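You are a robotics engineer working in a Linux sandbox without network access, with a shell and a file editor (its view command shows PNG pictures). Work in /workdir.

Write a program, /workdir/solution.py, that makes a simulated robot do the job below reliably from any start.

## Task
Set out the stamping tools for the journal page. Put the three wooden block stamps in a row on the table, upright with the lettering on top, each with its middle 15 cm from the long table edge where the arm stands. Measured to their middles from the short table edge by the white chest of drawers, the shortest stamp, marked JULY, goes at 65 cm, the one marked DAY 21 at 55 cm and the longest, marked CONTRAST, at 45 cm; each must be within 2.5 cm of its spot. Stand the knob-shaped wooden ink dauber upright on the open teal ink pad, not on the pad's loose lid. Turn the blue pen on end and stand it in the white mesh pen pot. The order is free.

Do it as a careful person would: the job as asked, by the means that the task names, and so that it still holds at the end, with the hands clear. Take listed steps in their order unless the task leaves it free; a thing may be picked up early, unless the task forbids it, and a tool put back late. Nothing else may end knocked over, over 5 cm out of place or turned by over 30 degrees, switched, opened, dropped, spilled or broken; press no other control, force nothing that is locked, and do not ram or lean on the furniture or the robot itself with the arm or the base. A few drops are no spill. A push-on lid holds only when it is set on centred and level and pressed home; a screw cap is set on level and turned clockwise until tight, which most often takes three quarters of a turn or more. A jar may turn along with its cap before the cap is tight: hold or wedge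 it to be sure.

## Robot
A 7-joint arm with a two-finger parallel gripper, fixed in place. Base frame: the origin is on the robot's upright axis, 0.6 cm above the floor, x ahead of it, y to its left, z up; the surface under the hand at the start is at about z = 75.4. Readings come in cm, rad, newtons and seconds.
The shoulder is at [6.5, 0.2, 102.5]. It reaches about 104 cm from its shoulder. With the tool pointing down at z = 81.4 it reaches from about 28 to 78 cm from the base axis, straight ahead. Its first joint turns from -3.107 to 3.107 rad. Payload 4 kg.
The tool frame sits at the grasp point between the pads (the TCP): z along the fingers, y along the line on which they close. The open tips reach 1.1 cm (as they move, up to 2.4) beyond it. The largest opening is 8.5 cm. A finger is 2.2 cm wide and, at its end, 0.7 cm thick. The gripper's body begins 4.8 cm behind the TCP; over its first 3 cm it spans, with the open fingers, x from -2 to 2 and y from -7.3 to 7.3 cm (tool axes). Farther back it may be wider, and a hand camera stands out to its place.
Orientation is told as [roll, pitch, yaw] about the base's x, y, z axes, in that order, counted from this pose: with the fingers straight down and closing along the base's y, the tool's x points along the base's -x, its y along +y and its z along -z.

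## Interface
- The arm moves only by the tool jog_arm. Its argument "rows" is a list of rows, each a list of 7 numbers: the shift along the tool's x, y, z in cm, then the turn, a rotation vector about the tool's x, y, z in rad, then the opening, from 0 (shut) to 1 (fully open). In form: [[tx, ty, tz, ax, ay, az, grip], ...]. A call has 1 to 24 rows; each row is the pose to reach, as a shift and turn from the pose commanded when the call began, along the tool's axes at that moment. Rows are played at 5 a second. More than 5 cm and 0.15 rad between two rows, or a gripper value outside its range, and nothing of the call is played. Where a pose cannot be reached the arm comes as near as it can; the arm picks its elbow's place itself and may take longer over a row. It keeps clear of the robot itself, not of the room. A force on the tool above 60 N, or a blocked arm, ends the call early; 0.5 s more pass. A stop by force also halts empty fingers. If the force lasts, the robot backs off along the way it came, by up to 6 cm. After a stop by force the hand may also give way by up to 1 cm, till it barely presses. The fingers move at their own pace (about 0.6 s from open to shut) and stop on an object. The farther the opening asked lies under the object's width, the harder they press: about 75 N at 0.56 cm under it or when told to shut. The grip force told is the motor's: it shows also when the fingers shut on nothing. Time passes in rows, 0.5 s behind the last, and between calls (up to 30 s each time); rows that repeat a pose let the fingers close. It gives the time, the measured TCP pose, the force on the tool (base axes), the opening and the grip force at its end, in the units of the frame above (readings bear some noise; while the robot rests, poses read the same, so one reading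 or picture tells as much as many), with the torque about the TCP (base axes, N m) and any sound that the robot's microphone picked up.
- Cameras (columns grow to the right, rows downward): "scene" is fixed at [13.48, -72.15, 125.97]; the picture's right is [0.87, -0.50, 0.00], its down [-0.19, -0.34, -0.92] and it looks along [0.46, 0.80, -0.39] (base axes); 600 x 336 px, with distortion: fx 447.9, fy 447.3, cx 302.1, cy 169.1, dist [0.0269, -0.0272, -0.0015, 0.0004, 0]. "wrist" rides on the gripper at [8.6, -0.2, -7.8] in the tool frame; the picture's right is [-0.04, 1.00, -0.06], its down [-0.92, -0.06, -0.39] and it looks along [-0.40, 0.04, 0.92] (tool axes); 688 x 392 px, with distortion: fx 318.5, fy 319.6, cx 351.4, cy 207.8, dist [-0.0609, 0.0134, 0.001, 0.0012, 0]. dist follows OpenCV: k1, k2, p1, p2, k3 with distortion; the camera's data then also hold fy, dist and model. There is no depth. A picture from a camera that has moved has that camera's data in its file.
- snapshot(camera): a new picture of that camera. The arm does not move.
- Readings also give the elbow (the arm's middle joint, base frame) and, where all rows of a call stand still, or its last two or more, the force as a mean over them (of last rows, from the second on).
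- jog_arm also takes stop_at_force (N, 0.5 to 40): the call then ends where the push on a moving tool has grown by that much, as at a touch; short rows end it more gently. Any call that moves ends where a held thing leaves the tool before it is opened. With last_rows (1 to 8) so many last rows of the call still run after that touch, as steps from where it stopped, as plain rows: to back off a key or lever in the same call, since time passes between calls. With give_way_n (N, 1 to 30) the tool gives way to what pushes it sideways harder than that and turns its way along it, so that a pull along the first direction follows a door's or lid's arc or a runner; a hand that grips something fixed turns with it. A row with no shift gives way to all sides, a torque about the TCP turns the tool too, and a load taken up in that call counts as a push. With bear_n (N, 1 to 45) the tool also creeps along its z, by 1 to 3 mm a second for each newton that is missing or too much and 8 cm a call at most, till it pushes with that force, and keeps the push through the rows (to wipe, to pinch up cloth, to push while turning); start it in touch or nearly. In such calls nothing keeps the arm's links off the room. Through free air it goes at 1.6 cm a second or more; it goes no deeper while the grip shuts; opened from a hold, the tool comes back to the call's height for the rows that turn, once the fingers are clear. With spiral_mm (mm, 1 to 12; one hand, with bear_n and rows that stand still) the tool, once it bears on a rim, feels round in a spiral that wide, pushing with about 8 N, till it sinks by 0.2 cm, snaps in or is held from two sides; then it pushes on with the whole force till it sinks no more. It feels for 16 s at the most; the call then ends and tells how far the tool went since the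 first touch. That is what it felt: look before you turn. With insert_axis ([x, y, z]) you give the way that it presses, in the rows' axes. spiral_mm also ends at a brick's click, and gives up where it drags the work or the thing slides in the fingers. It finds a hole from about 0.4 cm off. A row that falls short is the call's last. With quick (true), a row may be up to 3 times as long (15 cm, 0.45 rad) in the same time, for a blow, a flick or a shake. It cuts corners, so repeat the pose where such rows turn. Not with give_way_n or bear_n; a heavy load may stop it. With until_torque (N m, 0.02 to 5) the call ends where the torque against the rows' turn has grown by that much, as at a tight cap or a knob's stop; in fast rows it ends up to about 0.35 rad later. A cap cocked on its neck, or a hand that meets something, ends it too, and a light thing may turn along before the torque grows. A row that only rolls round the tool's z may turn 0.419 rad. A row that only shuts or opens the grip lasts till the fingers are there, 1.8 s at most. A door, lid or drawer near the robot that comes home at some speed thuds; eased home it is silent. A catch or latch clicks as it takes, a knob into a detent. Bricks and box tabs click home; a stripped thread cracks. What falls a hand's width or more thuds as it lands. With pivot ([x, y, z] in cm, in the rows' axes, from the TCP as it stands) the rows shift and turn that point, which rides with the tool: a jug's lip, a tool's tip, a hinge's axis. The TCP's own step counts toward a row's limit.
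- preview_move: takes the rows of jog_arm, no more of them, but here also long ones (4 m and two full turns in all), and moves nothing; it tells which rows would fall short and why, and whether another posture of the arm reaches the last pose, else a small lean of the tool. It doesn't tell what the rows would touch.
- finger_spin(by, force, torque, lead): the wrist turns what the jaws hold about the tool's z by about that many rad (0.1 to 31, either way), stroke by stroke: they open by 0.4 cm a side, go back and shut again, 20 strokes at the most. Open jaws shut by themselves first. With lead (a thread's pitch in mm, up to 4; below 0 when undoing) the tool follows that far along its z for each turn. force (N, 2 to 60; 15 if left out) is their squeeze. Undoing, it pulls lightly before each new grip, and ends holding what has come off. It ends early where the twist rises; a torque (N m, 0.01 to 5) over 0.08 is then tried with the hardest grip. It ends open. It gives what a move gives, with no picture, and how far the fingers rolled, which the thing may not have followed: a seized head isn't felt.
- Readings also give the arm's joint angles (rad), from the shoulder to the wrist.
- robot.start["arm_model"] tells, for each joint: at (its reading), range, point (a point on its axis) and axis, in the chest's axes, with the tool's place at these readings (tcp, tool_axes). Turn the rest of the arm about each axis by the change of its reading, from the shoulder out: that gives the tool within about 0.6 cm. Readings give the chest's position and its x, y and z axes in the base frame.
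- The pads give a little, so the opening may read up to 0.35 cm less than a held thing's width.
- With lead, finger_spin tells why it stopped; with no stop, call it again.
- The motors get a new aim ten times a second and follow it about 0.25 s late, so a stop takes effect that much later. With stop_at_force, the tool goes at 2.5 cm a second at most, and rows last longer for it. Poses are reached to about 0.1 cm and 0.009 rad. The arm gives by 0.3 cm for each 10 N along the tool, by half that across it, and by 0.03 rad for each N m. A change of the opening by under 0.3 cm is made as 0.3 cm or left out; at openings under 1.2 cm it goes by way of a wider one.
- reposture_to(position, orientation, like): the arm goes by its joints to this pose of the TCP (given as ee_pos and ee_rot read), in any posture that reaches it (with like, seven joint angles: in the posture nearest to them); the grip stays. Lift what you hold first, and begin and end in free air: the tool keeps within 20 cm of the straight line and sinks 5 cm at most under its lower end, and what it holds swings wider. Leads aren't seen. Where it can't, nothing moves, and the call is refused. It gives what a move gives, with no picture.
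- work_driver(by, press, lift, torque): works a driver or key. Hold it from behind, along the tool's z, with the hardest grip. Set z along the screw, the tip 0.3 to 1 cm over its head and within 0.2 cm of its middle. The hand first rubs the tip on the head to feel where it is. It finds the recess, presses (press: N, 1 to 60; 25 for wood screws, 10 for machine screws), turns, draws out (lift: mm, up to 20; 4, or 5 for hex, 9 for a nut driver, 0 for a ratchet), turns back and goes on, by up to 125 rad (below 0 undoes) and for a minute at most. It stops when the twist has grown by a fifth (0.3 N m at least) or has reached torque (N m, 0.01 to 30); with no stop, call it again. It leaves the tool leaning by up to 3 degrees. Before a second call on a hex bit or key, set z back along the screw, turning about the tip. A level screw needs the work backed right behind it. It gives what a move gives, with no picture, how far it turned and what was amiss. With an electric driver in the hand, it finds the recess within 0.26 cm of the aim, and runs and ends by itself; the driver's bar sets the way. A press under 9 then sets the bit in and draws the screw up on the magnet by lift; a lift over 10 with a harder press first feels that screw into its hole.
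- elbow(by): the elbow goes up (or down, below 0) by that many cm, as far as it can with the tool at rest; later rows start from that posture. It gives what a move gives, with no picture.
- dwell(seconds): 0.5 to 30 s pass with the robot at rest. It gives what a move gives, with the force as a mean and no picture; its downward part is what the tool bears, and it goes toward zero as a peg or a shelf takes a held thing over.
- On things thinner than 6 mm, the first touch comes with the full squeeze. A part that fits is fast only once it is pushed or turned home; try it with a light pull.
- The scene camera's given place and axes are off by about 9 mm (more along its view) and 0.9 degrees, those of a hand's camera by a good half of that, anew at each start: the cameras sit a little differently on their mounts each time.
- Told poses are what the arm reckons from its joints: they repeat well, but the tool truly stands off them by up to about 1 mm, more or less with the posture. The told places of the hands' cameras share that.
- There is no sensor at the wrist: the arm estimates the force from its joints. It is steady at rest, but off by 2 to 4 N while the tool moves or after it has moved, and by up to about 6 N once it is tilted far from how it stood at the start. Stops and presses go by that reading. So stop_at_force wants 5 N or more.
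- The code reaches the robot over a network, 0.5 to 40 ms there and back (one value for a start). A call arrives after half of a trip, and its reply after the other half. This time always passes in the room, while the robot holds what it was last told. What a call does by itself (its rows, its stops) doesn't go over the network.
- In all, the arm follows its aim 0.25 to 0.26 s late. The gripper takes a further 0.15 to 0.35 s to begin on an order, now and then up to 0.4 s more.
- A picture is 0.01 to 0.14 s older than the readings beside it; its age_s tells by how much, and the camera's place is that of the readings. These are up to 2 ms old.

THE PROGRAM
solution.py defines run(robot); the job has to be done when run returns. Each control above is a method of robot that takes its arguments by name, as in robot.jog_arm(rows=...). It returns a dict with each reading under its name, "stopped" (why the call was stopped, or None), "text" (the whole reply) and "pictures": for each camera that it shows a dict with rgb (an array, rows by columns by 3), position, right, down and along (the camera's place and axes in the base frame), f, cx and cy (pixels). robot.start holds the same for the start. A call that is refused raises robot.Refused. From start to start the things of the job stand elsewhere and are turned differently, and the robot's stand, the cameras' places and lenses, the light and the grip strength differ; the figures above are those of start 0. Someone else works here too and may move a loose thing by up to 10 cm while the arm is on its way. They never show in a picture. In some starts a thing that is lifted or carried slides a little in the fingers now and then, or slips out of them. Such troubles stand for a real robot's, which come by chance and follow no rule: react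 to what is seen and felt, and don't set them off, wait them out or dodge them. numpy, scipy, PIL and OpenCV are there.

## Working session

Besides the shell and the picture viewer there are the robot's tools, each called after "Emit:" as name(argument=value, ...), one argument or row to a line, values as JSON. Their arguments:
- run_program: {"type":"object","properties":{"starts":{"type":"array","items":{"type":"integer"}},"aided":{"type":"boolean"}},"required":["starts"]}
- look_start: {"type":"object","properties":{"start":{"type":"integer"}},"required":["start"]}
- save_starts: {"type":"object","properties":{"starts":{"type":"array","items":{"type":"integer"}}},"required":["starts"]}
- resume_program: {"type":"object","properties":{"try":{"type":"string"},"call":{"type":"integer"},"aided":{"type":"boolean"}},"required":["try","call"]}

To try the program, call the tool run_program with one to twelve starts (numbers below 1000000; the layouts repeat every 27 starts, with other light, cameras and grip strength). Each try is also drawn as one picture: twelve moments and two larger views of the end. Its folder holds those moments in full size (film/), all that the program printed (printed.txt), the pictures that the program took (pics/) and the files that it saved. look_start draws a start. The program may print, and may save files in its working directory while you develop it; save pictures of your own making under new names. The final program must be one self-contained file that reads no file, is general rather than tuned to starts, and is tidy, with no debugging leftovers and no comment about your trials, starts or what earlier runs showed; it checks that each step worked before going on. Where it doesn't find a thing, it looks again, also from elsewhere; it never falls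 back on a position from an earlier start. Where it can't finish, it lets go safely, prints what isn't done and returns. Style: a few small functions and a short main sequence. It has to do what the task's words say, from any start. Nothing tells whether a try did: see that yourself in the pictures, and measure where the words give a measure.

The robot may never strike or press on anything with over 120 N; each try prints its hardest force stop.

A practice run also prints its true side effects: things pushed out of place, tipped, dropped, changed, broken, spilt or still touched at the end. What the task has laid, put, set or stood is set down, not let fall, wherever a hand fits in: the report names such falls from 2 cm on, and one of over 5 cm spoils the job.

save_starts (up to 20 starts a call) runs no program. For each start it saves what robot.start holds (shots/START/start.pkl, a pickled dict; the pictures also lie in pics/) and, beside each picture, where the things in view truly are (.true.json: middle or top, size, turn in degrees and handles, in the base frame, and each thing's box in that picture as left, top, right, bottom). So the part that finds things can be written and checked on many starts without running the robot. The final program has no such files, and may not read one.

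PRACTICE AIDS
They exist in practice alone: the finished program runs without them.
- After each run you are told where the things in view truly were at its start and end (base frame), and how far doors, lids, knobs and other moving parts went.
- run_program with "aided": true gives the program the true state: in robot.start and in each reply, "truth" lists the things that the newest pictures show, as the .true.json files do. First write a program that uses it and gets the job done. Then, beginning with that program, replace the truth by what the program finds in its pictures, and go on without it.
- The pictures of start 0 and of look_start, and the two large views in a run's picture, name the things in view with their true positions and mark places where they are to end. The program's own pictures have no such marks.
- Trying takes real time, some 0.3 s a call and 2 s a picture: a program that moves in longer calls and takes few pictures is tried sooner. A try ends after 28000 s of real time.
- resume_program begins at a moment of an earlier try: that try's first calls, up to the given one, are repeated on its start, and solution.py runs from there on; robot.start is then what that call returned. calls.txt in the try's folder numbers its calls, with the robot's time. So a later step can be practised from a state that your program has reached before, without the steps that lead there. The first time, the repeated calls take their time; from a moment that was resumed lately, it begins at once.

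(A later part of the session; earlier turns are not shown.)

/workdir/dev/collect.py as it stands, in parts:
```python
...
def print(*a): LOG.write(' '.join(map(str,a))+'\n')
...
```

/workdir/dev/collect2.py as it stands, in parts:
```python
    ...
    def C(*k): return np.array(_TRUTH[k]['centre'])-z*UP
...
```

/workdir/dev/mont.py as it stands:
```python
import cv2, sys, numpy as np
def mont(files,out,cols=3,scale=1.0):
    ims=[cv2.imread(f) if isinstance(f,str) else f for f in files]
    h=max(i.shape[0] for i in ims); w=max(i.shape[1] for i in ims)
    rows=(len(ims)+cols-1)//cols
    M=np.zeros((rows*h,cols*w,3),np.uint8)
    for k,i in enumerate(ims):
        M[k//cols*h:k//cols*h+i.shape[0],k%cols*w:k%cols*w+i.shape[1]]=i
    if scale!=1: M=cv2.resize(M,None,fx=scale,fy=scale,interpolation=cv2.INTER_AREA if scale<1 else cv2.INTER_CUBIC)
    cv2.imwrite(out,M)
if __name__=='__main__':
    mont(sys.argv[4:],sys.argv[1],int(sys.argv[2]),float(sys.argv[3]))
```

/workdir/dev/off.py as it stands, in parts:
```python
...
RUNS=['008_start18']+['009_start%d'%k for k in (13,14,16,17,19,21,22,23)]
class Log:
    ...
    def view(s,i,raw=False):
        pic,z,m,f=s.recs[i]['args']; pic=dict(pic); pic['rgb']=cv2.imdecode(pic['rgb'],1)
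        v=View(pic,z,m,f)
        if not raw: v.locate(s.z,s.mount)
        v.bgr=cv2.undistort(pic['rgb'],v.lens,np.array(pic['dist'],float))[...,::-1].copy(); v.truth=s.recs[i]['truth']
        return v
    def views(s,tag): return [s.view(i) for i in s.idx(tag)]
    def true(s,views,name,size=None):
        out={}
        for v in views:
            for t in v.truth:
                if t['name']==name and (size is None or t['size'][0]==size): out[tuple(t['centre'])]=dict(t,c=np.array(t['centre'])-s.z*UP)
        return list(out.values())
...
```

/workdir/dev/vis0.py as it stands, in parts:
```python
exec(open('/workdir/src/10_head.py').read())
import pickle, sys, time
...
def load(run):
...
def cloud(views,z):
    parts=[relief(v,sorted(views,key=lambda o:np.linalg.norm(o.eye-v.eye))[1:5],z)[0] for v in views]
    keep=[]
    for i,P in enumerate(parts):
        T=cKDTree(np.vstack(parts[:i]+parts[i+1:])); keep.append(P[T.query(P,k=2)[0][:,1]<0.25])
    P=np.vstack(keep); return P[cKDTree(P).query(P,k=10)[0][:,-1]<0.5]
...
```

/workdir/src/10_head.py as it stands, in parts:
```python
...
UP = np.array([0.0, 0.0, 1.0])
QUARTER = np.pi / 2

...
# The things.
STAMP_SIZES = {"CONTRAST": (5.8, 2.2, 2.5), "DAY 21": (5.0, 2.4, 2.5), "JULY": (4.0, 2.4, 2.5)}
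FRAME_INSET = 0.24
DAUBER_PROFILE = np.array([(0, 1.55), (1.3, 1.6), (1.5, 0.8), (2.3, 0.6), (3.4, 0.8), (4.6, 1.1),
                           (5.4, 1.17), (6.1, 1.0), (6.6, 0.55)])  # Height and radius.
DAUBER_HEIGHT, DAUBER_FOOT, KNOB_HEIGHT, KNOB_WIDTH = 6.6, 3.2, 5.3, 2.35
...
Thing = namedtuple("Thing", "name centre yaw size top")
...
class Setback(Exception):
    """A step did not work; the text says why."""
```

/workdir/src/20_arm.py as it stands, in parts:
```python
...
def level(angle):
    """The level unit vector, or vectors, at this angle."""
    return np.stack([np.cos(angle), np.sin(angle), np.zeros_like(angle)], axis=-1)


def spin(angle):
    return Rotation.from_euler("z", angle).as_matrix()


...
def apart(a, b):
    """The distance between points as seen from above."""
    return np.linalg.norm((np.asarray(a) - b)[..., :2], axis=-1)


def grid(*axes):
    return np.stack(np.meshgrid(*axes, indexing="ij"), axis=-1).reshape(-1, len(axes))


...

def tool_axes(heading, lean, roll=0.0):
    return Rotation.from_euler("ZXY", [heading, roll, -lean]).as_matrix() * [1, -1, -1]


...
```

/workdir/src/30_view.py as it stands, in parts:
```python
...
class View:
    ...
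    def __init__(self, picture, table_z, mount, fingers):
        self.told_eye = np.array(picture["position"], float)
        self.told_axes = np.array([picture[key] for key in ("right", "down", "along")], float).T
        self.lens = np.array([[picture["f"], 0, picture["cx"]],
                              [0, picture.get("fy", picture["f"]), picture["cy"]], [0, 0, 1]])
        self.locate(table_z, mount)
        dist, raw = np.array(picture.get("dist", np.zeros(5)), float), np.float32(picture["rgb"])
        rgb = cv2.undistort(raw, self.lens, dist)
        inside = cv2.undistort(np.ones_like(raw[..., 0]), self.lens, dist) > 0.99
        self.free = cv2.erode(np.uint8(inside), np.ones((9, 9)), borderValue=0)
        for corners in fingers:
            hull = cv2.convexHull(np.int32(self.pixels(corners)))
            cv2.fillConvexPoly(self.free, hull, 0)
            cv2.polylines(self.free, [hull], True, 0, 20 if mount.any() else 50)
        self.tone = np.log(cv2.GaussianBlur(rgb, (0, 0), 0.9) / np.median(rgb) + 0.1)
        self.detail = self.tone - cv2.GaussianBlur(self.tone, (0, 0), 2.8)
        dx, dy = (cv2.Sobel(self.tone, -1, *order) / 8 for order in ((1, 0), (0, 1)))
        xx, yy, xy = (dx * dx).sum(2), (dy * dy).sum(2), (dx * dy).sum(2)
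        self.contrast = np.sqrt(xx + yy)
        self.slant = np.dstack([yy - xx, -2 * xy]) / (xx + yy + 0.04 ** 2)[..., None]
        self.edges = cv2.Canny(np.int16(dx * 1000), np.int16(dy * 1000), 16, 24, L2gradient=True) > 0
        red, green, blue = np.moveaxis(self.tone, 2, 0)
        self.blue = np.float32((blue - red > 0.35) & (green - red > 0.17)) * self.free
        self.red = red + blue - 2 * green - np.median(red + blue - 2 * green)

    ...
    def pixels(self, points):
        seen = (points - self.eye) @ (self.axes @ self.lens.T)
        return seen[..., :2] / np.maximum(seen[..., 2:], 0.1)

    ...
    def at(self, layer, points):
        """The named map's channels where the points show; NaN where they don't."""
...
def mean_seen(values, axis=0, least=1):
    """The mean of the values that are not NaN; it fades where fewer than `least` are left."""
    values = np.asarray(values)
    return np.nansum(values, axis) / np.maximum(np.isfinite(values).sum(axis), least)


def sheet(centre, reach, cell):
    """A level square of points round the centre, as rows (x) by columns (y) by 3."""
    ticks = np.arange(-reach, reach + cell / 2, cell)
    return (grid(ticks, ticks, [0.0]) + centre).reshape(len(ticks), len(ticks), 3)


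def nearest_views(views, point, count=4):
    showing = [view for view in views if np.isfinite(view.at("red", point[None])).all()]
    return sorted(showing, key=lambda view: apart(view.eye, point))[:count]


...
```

View /workdir/dev/m.png

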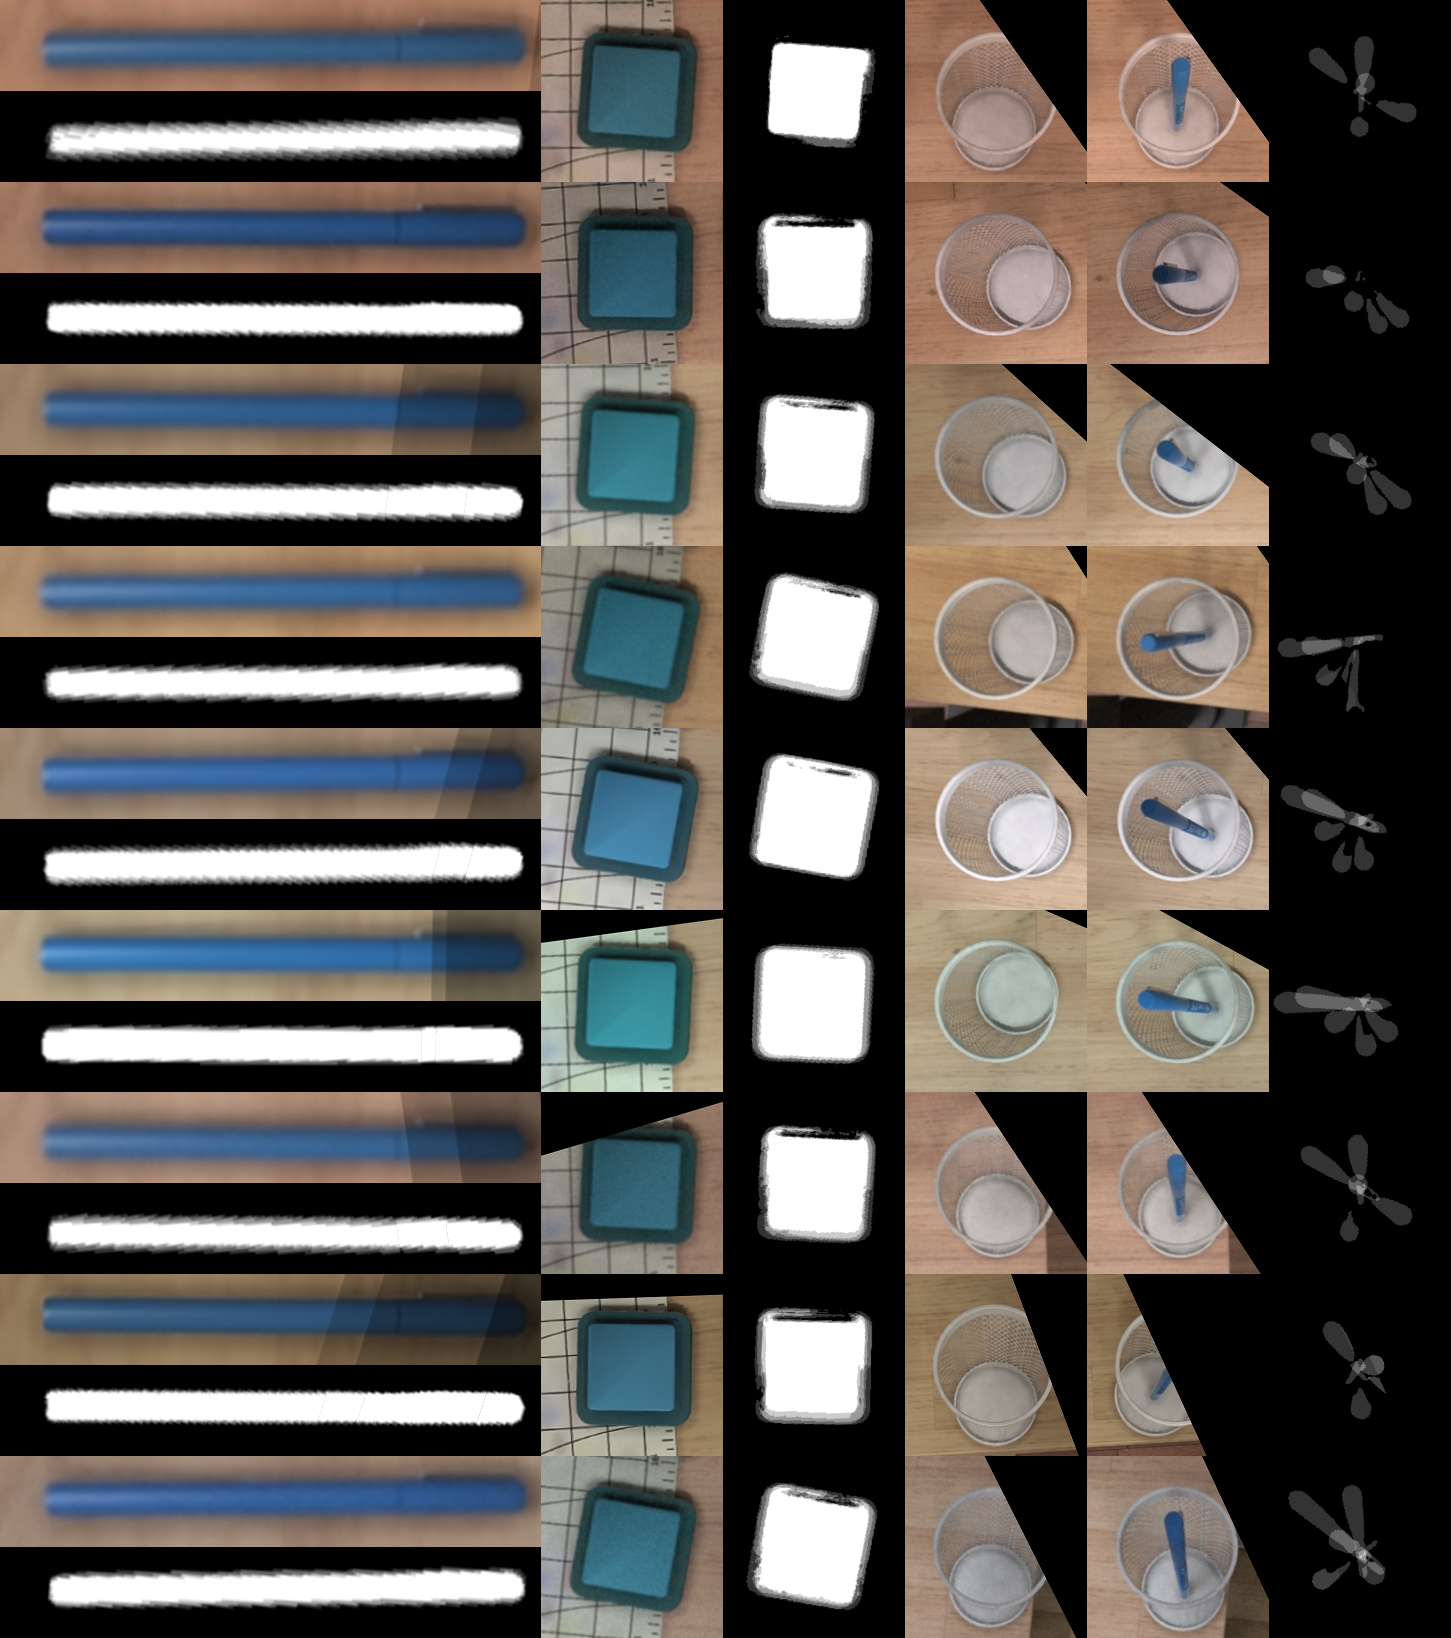

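```bash
cd /workdir && python - <<'EOF'
import json,glob,collections
S=collections.defaultdict(collections.Counter)
for f in glob.glob('shots/*/pics/*scene*.true.json'):
    d=json.load(open(f)); d=d if isinstance(d,list) else d.get('things',d)
    for t in d:
        if t['name'] in ('rubber stamp','ink dauber','teal ink pad','pen pot','fineliner pen'): S[t['name']][(tuple(t['size']),t['tilt'])]+=1
for k in S: print(k,dict(S[k]))
EOF
cat > src/40_find.py <<'EOF'


# ---------------------------------------------------------------- finding things

def table_edge(views, origin, angles, offsets, stretch):
    """The angle of the inward normal and the offset along it of the clearest edge at table height."""
    for _ in range(2):
        scores = []
        for angle in angles:
            line = origin + offsets[:, None, None] * level(angle) + stretch[:, None] * level(angle + QUARTER)
            bands = line + np.array([-0.35, 0.35, 1.05])[:, None, None, None] * level(angle)
            jumps = np.linalg.norm(np.diff([view.at("tone", bands) for view in views], axis=1), axis=-1)
            clear = np.minimum(jumps[:, 0], 0.5) - np.minimum(jumps[:, 1], 0.5)
            scores.append(ndimage.uniform_filter1d(mean_seen(clear, least=2).mean(1), 3))
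        i, j = np.unravel_index(np.argmax(scores), np.shape(scores))
        angle, offset = angles[i], offsets[j]
        angles, offsets = angle + np.linspace(-0.012, 0.012, 13), offset + np.linspace(-1, 1, 15)
    if np.max(scores) < 0.08:
        raise Setback("an edge of the table is not to be seen")
    return angle, offset - EDGE_ROUNDING


def table_corner(views):
    """The corner between the arm's long edge and the drawers' short edge, and the table's yaw."""
    yaw, ahead = table_edge(views, np.zeros(3), np.arange(-0.3, 0.3, 0.01),
                            np.arange(8, 40, 0.3), np.arange(-40, 41, 2.5))
    on_edge = ahead * level(yaw)
    angle, aside = table_edge(views, on_edge, yaw + QUARTER + np.array([-0.008, 0, 0.008]),
                              np.arange(-85, -15, 0.3), np.arange(-55, -2, 2.0))
    return on_edge + aside * level(angle), yaw


def trace(corners, spacing=0.35):
    """Short strokes, as starts and ends, round a closed polygon."""
    points = np.vstack([np.linspace(a, b, 1 + int(np.linalg.norm(b - a) / spacing), endpoint=False)
                        for a, b in zip(corners, np.roll(corners, -1, axis=0))])
    return np.stack([points, np.roll(points, -1, axis=0)])


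def ring(radius, height):
    return trace(radius * level(np.arange(24) * np.pi / 12) + height * UP, 0.6)


def rectangle(length, width, height):
    return trace(np.array([(1, 1, 1), (-1, 1, 1), (-1, -1, 1), (1, -1, 1)]) * [length / 2, width / 2, height])


def outline(thing):
    """The strokes that bound a thing as seen from above, about its centre and at no yaw."""
    length, width, height = thing.size
    if thing.name == "pot":
        return ring(length / 2, height / 2)
    if thing.name != "dauber":
        return rectangle(length - 0.1, width - 0.15, height / 2)
    if upright(thing):
        return np.hstack([ring(width / 2, 0.9 - height / 2), ring(KNOB_WIDTH / 2, KNOB_HEIGHT - height / 2)])
    along, radius = DAUBER_PROFILE.T - [[length / 2], [0]]
    side = np.c_[along, radius, -DAUBER_DROOP * along]
    return trace(np.vstack([side, side[::-1] * [1, -1, 1]]), 0.45)


def on_edge(view, strokes):
    """How well each stroke runs along an edge of the picture, from -1 to 1."""
    dx, dy = np.moveaxis(view.pixels(strokes[1]) - view.pixels(strokes[0]), -1, 0)
    slant = view.at("slant", strokes.mean(0))
    return (slant[..., 0] * (dx * dx - dy * dy) + slant[..., 1] * 2 * dx * dy) / (dx * dx + dy * dy + 1e-9)


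def on_ink(view, strokes):
    """How well each stroke lies on a thin dark line, from 0 to 1."""
    aside = np.cross(strokes[1] - strokes[0], UP)
    aside *= 0.17 / np.linalg.norm(aside, axis=-1, keepdims=True)
    left, middle, right = (view.at("tone", strokes.mean(0) + k * aside).mean(-1) for k in (-1, 0, 1))
    return np.clip((np.minimum(left, right) - middle) / 0.04, 0, 1)


def support(views, strokes, placings, measure):
    """The mean measure of the strokes at each placing (x, y, z, yaw)."""
    turns = np.float32(spin(-placings[:, 3:]))
    placed = np.float32(strokes[:, None]) @ turns + np.float32(placings[:, None, :3])
    return mean_seen([measure(view, placed) for view in views], (0, 2), strokes.shape[1] * len(views) / 3)


def align(views, thing, strokes, reach, yaws=(0.0,), measure=on_edge, step=0.25):
    """How well the strokes can be made to fit the views, and the thing shifted and turned so."""
    shifts = np.arange(-reach, reach + step / 2, step)
    placings = np.r_[thing.centre, thing.yaw] + grid(shifts, shifts, [0.0], yaws)
    best = placings[support(views[:3], strokes[:, ::2], placings, measure).argmax()]
    for scale in (1, 1, 0.6, 0.4, 0.2):
        placings = best + scale * grid(*[(0, -1, 1)] * 4) * [0.1, 0.1, 0.2, 0.05]
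        scores = support(views, strokes, placings, measure)
        best = placings[scores.argmax()]
    return scores.max(), thing._replace(centre=best[:3], yaw=best[3])


def solidity(thing, cloud):
    """The share of the raised points over a stamp or the dauber that lie on its surface."""
    points = cloud[within(thing, cloud, 0.1) & (cloud[:, 2] > thing.centre[2] - 0.6)] - thing.centre
    if thing.name == "dauber":
        along = points @ thing.top
        section = np.c_[along + DAUBER_HEIGHT / 2, np.linalg.norm(points - np.outer(along, thing.top), axis=1)]
        gaps = cKDTree(trace(np.vstack([DAUBER_PROFILE, DAUBER_PROFILE[::-1] * [1, -1]]), 0.1)[0]).query(section)[0]
    else:
        gaps = abs((abs(points @ spin(thing.yaw)) - thing.size / 2).max(1))
    return (gaps < 0.3).sum() / (len(points) + 10)


def rubber_side(views, stamp):
    """The way that the red rubber of a tipped stamp faces; a grey layer lies next to it."""
    def redness(points):
        points = points * stamp.size / 2 @ spin(stamp.yaw).T + stamp.centre
        return mean_seen([view.at("red", points)[:, 0] for view in views])

    def band(turn, out):
        return redness(grid([out], np.linspace(-0.75, 0.75, 9), [0.9]) @ spin(turn).T)
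    if np.percentile(redness(grid(*[np.linspace(-0.6, 0.6, 7)] * 2, [1.0])), 25) > 0.15:
        return UP
    turns = (QUARTER, -QUARTER) if stamp.size[0] > stamp.size[2] else np.arange(4) * QUARTER
    return level(stamp.yaw + max(turns, key=lambda turn: np.median(band(turn, 0.95) - band(turn, 0.65))))


def clumps(points):
    """The middles of groups of points that lie close together at about one height."""
    while len(points):
        middle = points[points[:, 2].argmax()]
        for _ in range(5):
            near = np.linalg.norm((points - middle) / [3.3, 3.3, 1.0], axis=1) < 1
            middle = points[near].mean(0)
        if near.sum() >= 15:
            yield middle
        points = points[~near]


def stamp_guesses(views, middle):
    """Stamps, each with the fit of its outline, whose highest face might be at this point."""
    for name, (length, width, height) in STAMP_SIZES.items():
        if 1.9 < middle[2] < 5.6:
            stamp = Thing(name, middle - height / 2 * UP, 0.0, np.array([length, width, height]), UP)
            edges, stamp = align(views, stamp, outline(stamp), 1.5, np.arange(16) * np.pi / 16)
            frame = rectangle(*FRAME_SHARE * stamp.size[:2], height / 2)
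            ink, lettered = align(views, stamp, frame, 0.4, (-0.05, 0, 0.05), on_ink, 0.1)
            yield ink, lettered, 'ink'
            yield edges, stamp._replace(top=-rubber_side(views, stamp)), 'flat'
        if -0.5 < middle[2] - length < 0.7:
            stamp = Thing(name, middle - length / 2 * UP, 0.0, np.array([height, height, length]), UP)
            edges, stamp = align(views, stamp, outline(stamp), 1.0, np.arange(8) * np.pi / 16)
            yield edges, stamp._replace(top=-rubber_side(views, stamp)), 'end'


def dauber_guesses(views, middle):
    """The dauber, with the fit of its outline, as it might stand or lie at this point."""
    if 4.5 < middle[2] < 10:
        size = np.array([DAUBER_FOOT, DAUBER_FOOT, DAUBER_HEIGHT])
        for floor in (0.15, max(0.9, middle[2] - 6.1)):
            dauber = Thing("dauber", middle * FLAT + (floor + DAUBER_HEIGHT / 2) * UP, 0.0, size, UP)
            yield *align(views, dauber, outline(dauber), 1.25), 'stand'
    if middle[2] < 6:
        size = np.array([DAUBER_HEIGHT, DAUBER_FOOT, 2.7])
        dauber = Thing("dauber", middle * FLAT + max(1.55, middle[2] - 1.0) * UP, 0.0, size, level(0.0))
        edges, dauber = align(views, dauber, outline(dauber), 3.0, np.arange(28) * np.pi / 14, step=0.3)
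        yield edges, dauber._replace(top=level(dauber.yaw) - DAUBER_DROOP * UP), 'lie'
EOF
python - <<'EOF'
import re
p='/workdir/src/10_head.py'; s=open(p).read()
s=s.replace('QUARTER = np.pi / 2','FLAT = np.array([1.0, 1.0, 0.0])\nQUARTER = np.pi / 2')
s=s.replace('(5.8, 2.2, 2.5), "DAY 21": (5.0, 2.4, 2.5), "JULY": (4.0, 2.4, 2.5)','(5.8, 2.2, 2.4), "DAY 21": (5.0, 2.4, 2.4), "JULY": (4.0, 2.4, 2.4)')
s=s.replace('FRAME_INSET = 0.24','FRAME_SHARE = np.array([0.87, 0.745])  # The printed frame round the lettering, against the top face.\nEDGE_ROUNDING = 0.35\nDAUBER_DROOP = 0.09')
s=re.sub(r'DAUBER_PROFILE = .*?# Height','''DAUBER_PROFILE = np.array([(0, 1.55), (1.3, 1.6), (1.55, 0.7), (2.3, 0.48), (3.4, 0.72), (4.6, 1.08),
                           (5.3, 1.15), (6.1, 0.95), (6.55, 0.45)])  # Height''',s,flags=re.S)
open(p,'w').write(s)
p='/workdir/src/20_arm.py'; s=open(p).read()
s=s.replace('def tool_axes(','''def upright(thing):
    return thing.top[2] > 0.7


def within(thing, points, margin):
    """Which points lie over the thing, or no more than the margin beside it."""
    return (abs((points - thing.centre) @ spin(thing.yaw)) < thing.size / 2 + margin)[:, :2].all(1)


def tool_axes(''')
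open(p,'w').write(s)
p='/workdir/src/30_view.py'; s=open(p).read()
s=s.replace('seen = (points - self.eye) @ (self.axes @ self.lens.T)','seen = (points - np.float32(self.eye)) @ np.float32(self.axes @ self.lens.T)')
s=s.replace('0.04 ** 2','0.025 ** 2')
open(p,'w').write(s)
EOF
cat > dev/t4.py <<'EOF'
from off import *
rows=[]
for run in RUNS[int(sys.argv[1])::2]:
    L=Log(run); C=pickle.load(open(f'runs/{run}/clouds.pkl','rb'))
    for tag,P in C.items():
        if tag in ('pot','inpot','pen'): continue
        V=L.views(tag); V=V if tag=='survey' else V[:5]
        T=L.true(V,'rubber stamp')+L.true(V,'ink dauber'); t0=time.time(); n=0
        for m in clumps(P):
            vs=nearest_views(V,m); n+=1
            if len(vs)<2: continue
            for sc,th,kind in [*stamp_guesses(vs,m),*dauber_guesses(vs,m)]:
                t=[t for t in T if apart(t['c'],th.centre)<1.0]
                pts=grid(*[np.linspace(-.25,.25,5)]*2,[0.4])*th.size*[1,.5,1]@spin(th.yaw).T+th.centre
                col=mean_seen([v.at('tone',pts) for v in vs],(0,1))
                rows.append((run,tag,kind,t[0] if t else None,tuple(th),sc,solidity(th,P),col))
        if run==RUNS[1]: print(tag,n,'%.1f'%(time.time()-t0))
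pickle.dump(rows,open(f'/tmp/rows{sys.argv[1]}.pkl','wb'))
EOF
cat > dev/t5.py <<'EOF'
from off import *
NM={4.0:'JULY',5.0:'DAY 21',5.8:'CONTRAST',3.2:'dauber'}
rows=pickle.load(open('/tmp/rows0.pkl','rb'))+pickle.load(open('/tmp/rows1.pkl','rb'))
G={}
for run,tag,kind,t,th,s,sol,col in rows:
    th=Thing(*th)
    tr='none' if t is None else ('same' if NM[t['size'][0]]==th.name else 'other'+t['name'][-5:])+('-up' if t['tilt']<20 else '-tip')
    r=(s,sol,s*sol,apart(t['c'],th.centre) if t else 0, th.centre[2]-t['c'][2] if t else 0,col[0]-col[2])
    g=G.setdefault((kind,tr),{}); k=(run,tag,th.name) if t else len(g)
    if k not in g or g[k][2]<r[2]: g[k]=r
for k in sorted(G):
    a=np.array(list(G[k].values())); q=[0,10,50,100] if k[1].startswith('same') else [50,90,99,100]
    print(k,len(a),'sc',np.percentile(a[:,0],q),'sol',np.percentile(a[:,1],q),'prod',np.percentile(a[:,2],q),*(['err',np.percentile(a[:,3],[50,100]),'dz',np.percentile(a[:,4],[0,50,100]),'rb',a[:,5].min().round(2)] if k[1].startswith('same') else []))
EOF
export OMP_NUM_THREADS=1 OPENCV_FOR_THREADS_NUM=1; time (python dev/t4.py 0 & python dev/t4.py 1; wait); python dev/t5.py
```

```text
rubber stamp {((4.0, 2.4, 2.5), 0): 27, ((5.0, 2.4, 2.5), 0): 27, ((5.8, 2.2, 2.5), 0): 27}
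ink dauber {((3.2, 3.2, 6.6), 0): 27}
teal ink pad {((7.9, 7.9, 1.4), 0): 27}
fineliner pen {((1.0, 0.9, 12.6), 90): 41}
pen pot {((8.0, 8.0, 9.8), 0): 27}
stamps 8 1.7
dauber 7 1.6
pad 29 5.0
end 19 3.5
side 8 1.6
ontable 5 1.0
lying 6 1.3
survey 65 13.8
('end', 'none') 59 sc [0.22 0.37 0.5  0.5 ] sol [0.29 0.68 0.78 0.84] prod [0.06 0.16 0.2  0.22]
('end', 'otherauber-up') 31 sc [0.33 0.38 0.44 0.45] sol [0.4  0.72 0.81 0.83] prod [0.12 0.25 0.29 0.3 ]
('end', 'same-tip') 15 sc [0.47 0.56 0.64 0.75] sol [0.68 0.74 0.94 0.98] prod [0.35 0.4  0.62 0.73] err [0.16 0.32] dz [-0.57 -0.31 -0.12] rb 0.41
('flat', 'none') 1527 sc [0.4  0.52 0.66 0.77] sol [0.8  0.97 0.99 0.99] prod [0.3  0.45 0.55 0.65]
('flat', 'otherauber-tip') 8 sc [0.35 0.47 0.48 0.48] sol [0.52 0.6  0.62 0.62] prod [0.19 0.26 0.28 0.29]
('flat', 'otherauber-up') 14 sc [0.3  0.36 0.38 0.38] sol [0.1  0.22 0.4  0.43] prod [0.03 0.06 0.1  0.11]
('flat', 'otherstamp-tip') 52 sc [0.56 0.66 0.74 0.74] sol [0.95 0.98 0.98 0.99] prod [0.48 0.64 0.7  0.71]
('flat', 'otherstamp-up') 96 sc [0.66 0.77 0.8  0.81] sol [0.95 0.98 0.99 0.99] prod [0.61 0.73 0.77 0.78]
('flat', 'same-tip') 38 sc [0.32 0.37 0.66 0.82] sol [0.18 0.65 0.92 0.99] prod [0.08 0.21 0.56 0.8 ] err [0.4  0.94] dz [-0.56 -0.18  0.88] rb 0.05
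('flat', 'same-up') 80 sc [0.65 0.73 0.8  0.94] sol [0.01 0.44 0.94 0.99] prod [0.01 0.34 0.74 0.93] err [0.15 0.56] dz [-0.7  -0.1   0.41] rb 0.28
('ink', 'none') 1529 sc [0.3  0.46 0.61 0.75] sol [0.81 0.97 0.99 0.99] prod [0.22 0.39 0.56 0.73]
('ink', 'otherauber-tip') 7 sc [0.27 0.37 0.4  0.41] sol [0.51 0.61 0.64 0.64] prod [0.15 0.17 0.18 0.18]
('ink', 'otherauber-up') 13 sc [0.24 0.26 0.34 0.35] sol [0.1  0.16 0.47 0.51] prod [0.03 0.04 0.06 0.07]
('ink', 'otherstamp-tip') 50 sc [0.34 0.51 0.58 0.59] sol [0.91 0.97 0.98 0.99] prod [0.29 0.46 0.54 0.55]
('ink', 'otherstamp-up') 98 sc [0.53 0.75 0.83 0.86] sol [0.96 0.98 0.99 0.99] prod [0.49 0.71 0.82 0.85]
('ink', 'same-tip') 37 sc [0.13 0.2  0.3  0.54] sol [0.13 0.32 0.93 0.99] prod [0.02 0.08 0.28 0.52] err [0.6  0.96] dz [-0.92 -0.18  0.68] rb -0.04
('ink', 'same-up') 81 sc [0.29 0.38 0.61 1.  ] sol [0.13 0.8  0.96 0.99] prod [0.07 0.31 0.55 0.99] err [0.1  0.65] dz [-0.87 -0.07  0.16] rb 0.29
('lie', 'none') 977 sc [0.36 0.44 0.5  0.58] sol [0.46 0.61 0.73 0.85] prod [0.17 0.23 0.29 0.36]
('lie', 'otherstamp-tip') 18 sc [0.39 0.46 0.47 0.47] sol [0.54 0.61 0.65 0.66] prod [0.2  0.27 0.28 0.28]
('lie', 'otherstamp-up') 33 sc [0.41 0.52 0.55 0.56] sol [0.52 0.64 0.71 0.73] prod [0.22 0.31 0.34 0.34]
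('lie', 'same-tip') 6 sc [0.59 0.59 0.6  0.65] sol [0.66 0.67 0.77 0.88] prod [0.39 0.4  0.48 0.54] err [0.15 0.32] dz [-0.01  0.13  0.31] rb 0.49
('lie', 'same-up') 2 sc [0.26 0.26 0.3  0.34] sol [0.01 0.03 0.15 0.28] prod [0.   0.01 0.04 0.07] err [0.54 0.55] dz [-2.01 -1.    0.01] rb 0.53
('stand', 'none') 234 sc [0.17 0.25 0.33 0.38] sol [0.1  0.47 0.59 0.68] prod [0.02 0.09 0.14 0.18]
('stand', 'same-up') 30 sc [0.34 0.46 0.53 0.71] sol [0.32 0.69 0.86 0.97] prod [0.17 0.35 0.45 0.6 ] err [0.1 0.3] dz [-0.11  0.07  0.29] rb 0.47
real	2m46.783s
user	4m55.417s
sys	0m2.154s
```

```bash
cd /workdir && python - <<'EOF'
import re
p='/workdir/src/40_find.py'; s=open(p).read()
a=s.index('def on_ink'); b=s.index('def support')
s=s[:a]+s[b:]
s=s.replace('def support(views, strokes, placings, measure):\n    """The mean measure of the strokes at each placing (x, y, z, yaw)."""','def support(views, strokes, placings):\n    """How well the strokes run along edges at each placing (x, y, z, yaw)."""')
s=s.replace('[measure(view, placed)','[on_edge(view, placed)').replace(', measure=on_edge','').replace('placings, measure)','placings)')
s=s.replace('''    points = cloud[within(thing, cloud, 0.1) &''','''    margin = 0.1 if thing.name == "dauber" else 1.0
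    points = cloud[within(thing, cloud, margin) &''')
a=s.index('def stamp_guesses'); b=s.index('def dauber_guesses')
s=s[:a]+'''def lettering(name, cell):
    """A drawing of a stamp's top face: its word in a frame."""
    face = np.array(STAMP_SIZES[name][:2])
    word = cv2.putText(np.zeros((150, 700), np.uint8), name, (9, 99), cv2.FONT_HERSHEY_TRIPLEX, 3, 255, 6)
    x, y, wide, high = cv2.boundingRect(word)
    scale, middle = 73 * face[0] / wide, 50 * face
    shift = middle - scale * np.array([x + wide / 2, y + high / 2])
    ink = cv2.warpAffine(word, np.c_[scale * np.eye(2), shift], np.int32(2 * middle))
    cv2.rectangle(ink, np.int32(middle * (1 - FRAME_SHARE)), np.int32(middle * (1 + FRAME_SHARE)), 255, 8)
    ink = cv2.GaussianBlur(np.float32(ink), (0, 0), 11)[16:-16, 16:-16]
    return -cv2.resize(ink, None, None, 0.01 / cell, 0.01 / cell)


def read_stamp(views, middle, reach=4.8, cell=0.08):
    """The upright stamp whose lettering shows best round this point, and how well it does."""
    photo = np.float32(mean_seen([view.at("tone", sheet(middle, reach, cell)).mean(2).T for view in views]))
    drawings, hub, guesses = {name: lettering(name, cell) for name in STAMP_SIZES}, reach / cell, []
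    for degrees in range(0, 360, 4):
        turned = cv2.warpAffine(photo, cv2.getRotationMatrix2D((hub, hub), degrees, 1), photo.shape)
        for name, drawing in drawings.items():
            _, score, _, corner = cv2.minMaxLoc(cv2.matchTemplate(turned[26:-26], drawing, cv2.TM_CCOEFF_NORMED))
            size, yaw = np.array(STAMP_SIZES[name]), np.radians(degrees)
            shift = cell * (corner + (np.array(drawing.shape[::-1]) - 1) / 2 - [hub, hub - 26])
            guesses.append((score, Thing(name, middle + spin(yaw) @ np.r_[shift, -size[2] / 2], yaw, size, UP)))
    return max(guesses, key=lambda guess: guess[0])


def stamp_guesses(views, middle):
    """Stamps, each with the fit of its outline, whose highest face might be at this point."""
    if 1.9 < middle[2] < 5.6:
        yield *read_stamp(views, middle), 'ink'
    for name, (length, width, height) in STAMP_SIZES.items():
        if 1.9 < middle[2] < 5.6:
            stamp = Thing(name, middle - height / 2 * UP, 0.0, np.array([length, width, height]), UP)
            edges, stamp = align(views, stamp, outline(stamp), 1.5, np.arange(16) * np.pi / 16)
            yield edges, stamp._replace(top=-rubber_side(views, stamp)), 'flat'
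        if -0.5 < middle[2] - length < 0.7:
            stamp = Thing(name, middle - length / 2 * UP, 0.0, np.array([height, height, length]), UP)
            edges, stamp = align(views, stamp, outline(stamp), 1.0, np.arange(8) * np.pi / 16)
            yield edges, stamp._replace(top=-rubber_side(views, stamp)), 'end'


'''+s[b:]
s=s.replace("            yield middle\n","            yield np.r_[middle[:2], np.median(points[near, 2])]\n")
open(p,'w').write(s)
p='/workdir/dev/t5.py'; s=open(p).read()
s=s.replace("    r=(s,","    if t and kind in('flat','end','ink') and tag not in (('stamps','survey') if t['tilt']<20 else ('end',) if t['size'][0]==4 else ('side',)): tr+='-aside'\n    if kind=='flat' and t and t['size'][0]==4 and t['tilt']>20: tr='wrongpose'\n    r=(s,").replace("    a=np.array(list","    if k[0] in('lie','stand'): continue\n    a=np.array(list")
open(p,'w').write(s)
EOF
export OMP_NUM_THREADS=1 OPENCV_FOR_THREADS_NUM=1; time (python dev/t4.py 0 & python dev/t4.py 1; wait); python dev/t5.py
```

```text
stamps 8 1.7
dauber 7 1.8
pad 29 5.2
end 19 3.6
side 8 1.8
ontable 5 1.0
lying 6 1.3
survey 65 15.7
('end', 'none') 65 sc [0.21 0.42 0.54 0.55] sol [0.23 0.49 0.7  0.75] prod [0.05 0.13 0.38 0.4 ]
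('end', 'otherauber-up') 10 sc [0.3  0.35 0.37 0.37] sol [0.53 0.61 0.75 0.77] prod [0.15 0.22 0.26 0.27]
('end', 'otherauber-up-aside') 23 sc [0.33 0.39 0.44 0.45] sol [0.34 0.67 0.79 0.81] prod [0.11 0.21 0.25 0.25]
('end', 'same-tip') 7 sc [0.52 0.57 0.63 0.7 ] sol [0.69 0.71 0.93 0.98] prod [0.36 0.41 0.59 0.69] err [0.23 0.27] dz [-0.54 -0.36 -0.29] rb 0.41
('end', 'same-tip-aside') 9 sc [0.49 0.6  0.66 0.7 ] sol [0.54 0.7  0.95 0.97] prod [0.36 0.38 0.61 0.67] err [0.14 0.32] dz [-0.41 -0.21 -0.1 ] rb 0.46
('flat', 'none') 1532 sc [0.4  0.52 0.64 0.77] sol [0.5  0.68 0.89 0.98] prod [0.19 0.31 0.42 0.54]
('flat', 'otherauber-tip-aside') 9 sc [0.35 0.46 0.48 0.48] sol [0.47 0.51 0.52 0.52] prod [0.16 0.22 0.24 0.24]
('flat', 'otherauber-up') 2 sc [0.27 0.3  0.3  0.31] sol [0.29 0.42 0.45 0.45] prod [0.08 0.13 0.14 0.14]
('flat', 'otherauber-up-aside') 10 sc [0.33 0.36 0.38 0.38] sol [0.09 0.14 0.23 0.24] prod [0.03 0.04 0.06 0.06]
('flat', 'otherstamp-tip') 16 sc [0.54 0.64 0.67 0.67] sol [0.7  0.84 0.9  0.91] prod [0.33 0.53 0.56 0.56]
('flat', 'otherstamp-tip-aside') 30 sc [0.56 0.7  0.74 0.74] sol [0.83 0.91 0.93 0.93] prod [0.47 0.64 0.66 0.66]
('flat', 'otherstamp-up') 54 sc [0.65 0.77 0.79 0.79] sol [0.88 0.97 0.99 0.99] prod [0.58 0.68 0.75 0.75]
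('flat', 'otherstamp-up-aside') 43 sc [0.67 0.76 0.79 0.81] sol [0.88 0.97 0.99 0.99] prod [0.58 0.69 0.76 0.77]
('flat', 'same-tip') 9 sc [0.63 0.65 0.69 0.75] sol [0.29 0.48 0.85 0.94] prod [0.21 0.31 0.59 0.64] err [0.24 0.42] dz [-0.61 -0.41 -0.14] rb 0.05
('flat', 'same-tip-aside') 14 sc [0.45 0.52 0.76 0.82] sol [0.61 0.74 0.93 0.98] prod [0.3  0.39 0.66 0.77] err [0.3  0.73] dz [-0.51 -0.28 -0.17] rb 0.06
('flat', 'same-up') 53 sc [0.65 0.73 0.81 0.94] sol [0.18 0.52 0.95 0.99] prod [0.13 0.43 0.76 0.91] err [0.15 0.6 ] dz [-0.68 -0.07  0.35] rb 0.32
('flat', 'same-up-aside') 28 sc [0.68 0.71 0.78 0.94] sol [0.   0.6  0.92 0.99] prod [0.   0.45 0.69 0.93] err [0.12 0.78] dz [-0.58 -0.04  0.47] rb 0.28
('flat', 'wrongpose') 25 sc [0.39 0.48 0.56 0.58] sol [0.81 0.93 0.96 0.96] prod [0.24 0.39 0.39 0.4 ]
('ink', 'none') 531 sc [0.37 0.48 0.53 0.55] sol [0.54 0.67 0.76 0.84] prod [0.19 0.31 0.37 0.39]
('ink', 'otherauber-tip-aside') 2 sc [0.33 0.36 0.37 0.37] sol [0.37 0.37 0.37 0.37] prod [0.12 0.14 0.14 0.14]
('ink', 'otherstamp-tip') 1 sc [0.4 0.4 0.4 0.4] sol [0.73 0.73 0.73 0.73] prod [0.29 0.29 0.29 0.29]
('ink', 'otherstamp-tip-aside') 3 sc [0.3  0.31 0.31 0.31] sol [0.72 0.76 0.77 0.77] prod [0.21 0.23 0.23 0.23]
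('ink', 'otherstamp-up-aside') 2 sc [0.42 0.44 0.44 0.44] sol [0.73 0.86 0.88 0.89] prod [0.3  0.34 0.35 0.35]
('ink', 'same-tip') 6 sc [0.24 0.25 0.27 0.37] sol [0.69 0.71 0.79 0.86] prod [0.18 0.2  0.23 0.28] err [0.62 0.99] dz [-0.38  0.42  0.55] rb 0.35
('ink', 'same-tip-aside') 6 sc [0.33 0.36 0.41 0.43] sol [0.15 0.4  0.66 0.68] prod [0.05 0.15 0.27 0.29] err [0.83 0.91] dz [-0.37 -0.18  0.34] rb 0.4
('ink', 'same-up') 53 sc [0.6  0.64 0.7  0.79] sol [0.64 0.89 0.96 0.99] prod [0.39 0.57 0.67 0.75] err [0.09 0.22] dz [-0.24 -0.08  0.19] rb 0.33
('ink', 'same-up-aside') 29 sc [0.61 0.64 0.71 0.81] sol [0.4  0.74 0.95 0.99] prod [0.27 0.53 0.65 0.77] err [0.13 0.74] dz [-0.36 -0.03  1.02] rb 0.29
real	2m54.366s
user	4m54.066s
sys	0m2.192s
```

```bash
cd /workdir && cat > dev/t10.py <<'EOF'
from off import *
from scipy.optimize import minimize
NM={4.0:'JULY',5.0:'DAY 21',5.8:'CONTRAST'}
D=[];R=[]
for run in RUNS:
    L=Log(run); C=pickle.load(open(f'runs/{run}/clouds.pkl','rb'))
    for tag in ('stamps','survey'):
        V=L.views(tag)
        for t in L.true(V,'rubber stamp'):
            P=C[tag]; P=P[apart(P,t['c'])<3.3]; h=np.median(P[:,2]); vs=nearest_views(V,t['c'])
            S=sheet(np.zeros(3),3.6,0.08)@spin(np.radians(t['yaw'])).T+t['c']*FLAT+h*UP
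            D.append((NM[t['size'][0]],np.float32(mean_seen([v.at('tone',S).mean(2).T for v in vs]))[24:-24]))
pickle.dump(D,open('/tmp/D.pkl','wb'))
EOF
python dev/t10.py; cat > dev/t11.py <<'EOF'
from off import *
D=pickle.load(open('/tmp/D.pkl','rb'))
def draw(name,font=4,th=6,w=73,hs=1.0,fr=8,bl=11,crop=16,dy=0,flip=1):
    face = np.array(STAMP_SIZES[name][:2])
    word = cv2.putText(np.zeros((150, 700), np.uint8), name, (19, 99), font, 3, 255, th)[::flip]
    x, y, wide, high = cv2.boundingRect(word)
    scale, middle = w * face[0] / wide*np.array([1,hs]), 50 * face
    shift = middle - scale * np.array([x + wide / 2, y + high / 2])+[0,dy]
    ink = cv2.warpAffine(word, np.c_[scale * np.eye(2), shift], np.int32(2 * middle))
    cv2.rectangle(ink, np.int32(middle * (1 - FRAME_SHARE)), np.int32(middle * (1 + FRAME_SHARE)), 255, fr)
    ink = cv2.GaussianBlur(np.float32(ink), (0, 0), bl)[crop:-crop, crop:-crop]
    return -cv2.resize(ink, None, None, 0.125, 0.125)
def ev(**k):
    T={n:draw(n,**k) for n in STAMP_SIZES}
    return np.array([cv2.matchTemplate(p,T[n],cv2.TM_CCOEFF_NORMED).max() for n,p in D])
best={}; print(cv2.__version__,ev().mean())
for _ in range(2):
  for k,vals in dict(flip=(1,-1),font=(0,2,3,4),th=(2,4,6,8,10,12),w=(70,71,72,73,74,75,76),hs=(.8,.85,.9,.95,1,1.05,1.1),fr=(4,6,8,10,12),bl=(7,9,11,13),dy=(-6,-3,0,3,6),crop=(12,16,20)).items():
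    best[k]=max(vals,key=lambda v:ev(**{**best,k:v}).mean())
  print(best,np.percentile(ev(**best),[0,10,50,100]))
EOF
python dev/t11.py
```

```text
4.12.0 0.7040912
{'flip': -1, 'font': 4, 'th': 6, 'w': 71, 'hs': 0.9, 'fr': 6, 'bl': 13, 'dy': 3, 'crop': 20} [0.66 0.74 0.87 0.93]
{'flip': -1, 'font': 3, 'th': 6, 'w': 71, 'hs': 0.85, 'fr': 6, 'bl': 13, 'dy': 0, 'crop': 20} [0.66 0.74 0.88 0.95]
```

```bash
cd /workdir && grep -n "def load" -A22 dev/vis0.py; python - <<'EOF'
import glob,os
print(os.listdir('/workdir/runs/007_start0'))
EOF
grep -n "tag\|pickle" dev/collect.py | cut -c1-220 | head -20
```

```text
38:def load(run):
39-    L=pickle.load(open(f'/workdir/runs/{run}/log.pkl','rb')); G={}; truth={}
40-    for r in L:
41-        if 'state' not in r: continue
42-        s=r['state']; R=Rotation.from_euler('xyz',s['ee_rot']).as_matrix()@np.diag([-1.,1,-1])
43-        G.setdefault(r['tag'],[]).append(View(r['pictures']['wrist'],np.array(s['ee_pos']),R,s['opening']))
44-        for t in r['truth']:
45-            if t not in truth.setdefault(r['tag'],[]): truth[r['tag']].append(t)
46-    return G,truth
47-def grain(v):
48-    g=np.log(v.rgb.mean(2)+10); g=cv2.GaussianBlur(g,(0,0),1.0)-cv2.GaussianBlur(g,(0,0),6)
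49-    return g
50-def matches(a,b,z,cell=0.15,half=20,search=16):
51-    mid=(a.points(a.K[None,:2,2],z)+b.points(b.K[None,:2,2],z))[0,:2]/2; origin=mid-250*cell
52-    A,B=(v.plan(origin,z,cell,(500,500),grain(v)) for v in(a,b))
53-    ok=a.plan(origin,z,cell,(500,500),a.free)&b.plan(origin,z,cell,(500,500),b.free)
54-    ok=cv2.erode(ok,np.ones((2*(half+search)+1,)*2,np.uint8),borderValue=0)
55-    c=cv2.goodFeaturesToTrack(A,60,0.002,25,mask=ok,blockSize=15); out=[]
56-    for x,y in ([] if c is None else c[:,0].astype(int)):
57-        r=half+search
58-        s=cv2.matchTemplate(B[y-r:y+r+1,x-r:x+r+1],A[y-half:y+half+1,x-half:x+half+1],cv2.TM_CCOEFF_NORMED)
59-        s=cv2.resize(s,None,fx=5,fy=5,interpolation=cv2.INTER_CUBIC)
60-        _,best,_,at=cv2.minMaxLoc(s)
['film', 'calls.txt', 'solution.py', 'notes.txt', 'printed.txt', 'pics', 'log.pkl', 'film.png']
42:    finally: pickle.dump(a.log,open('log.pkl','wb'))
46:    def view(xy,H,h,tag,first=False):
53:        r=a.snap(tag); r['state']={k:a.last[k] for k in('ee_pos','ee_rot','opening')}; return r
63:    def close(c,tag):
66:        for i,j in((0,0),(-5,-6),(4,-8),(5,6),(-4,8)): view(c+i*e+j*n,28,h,tag)
```

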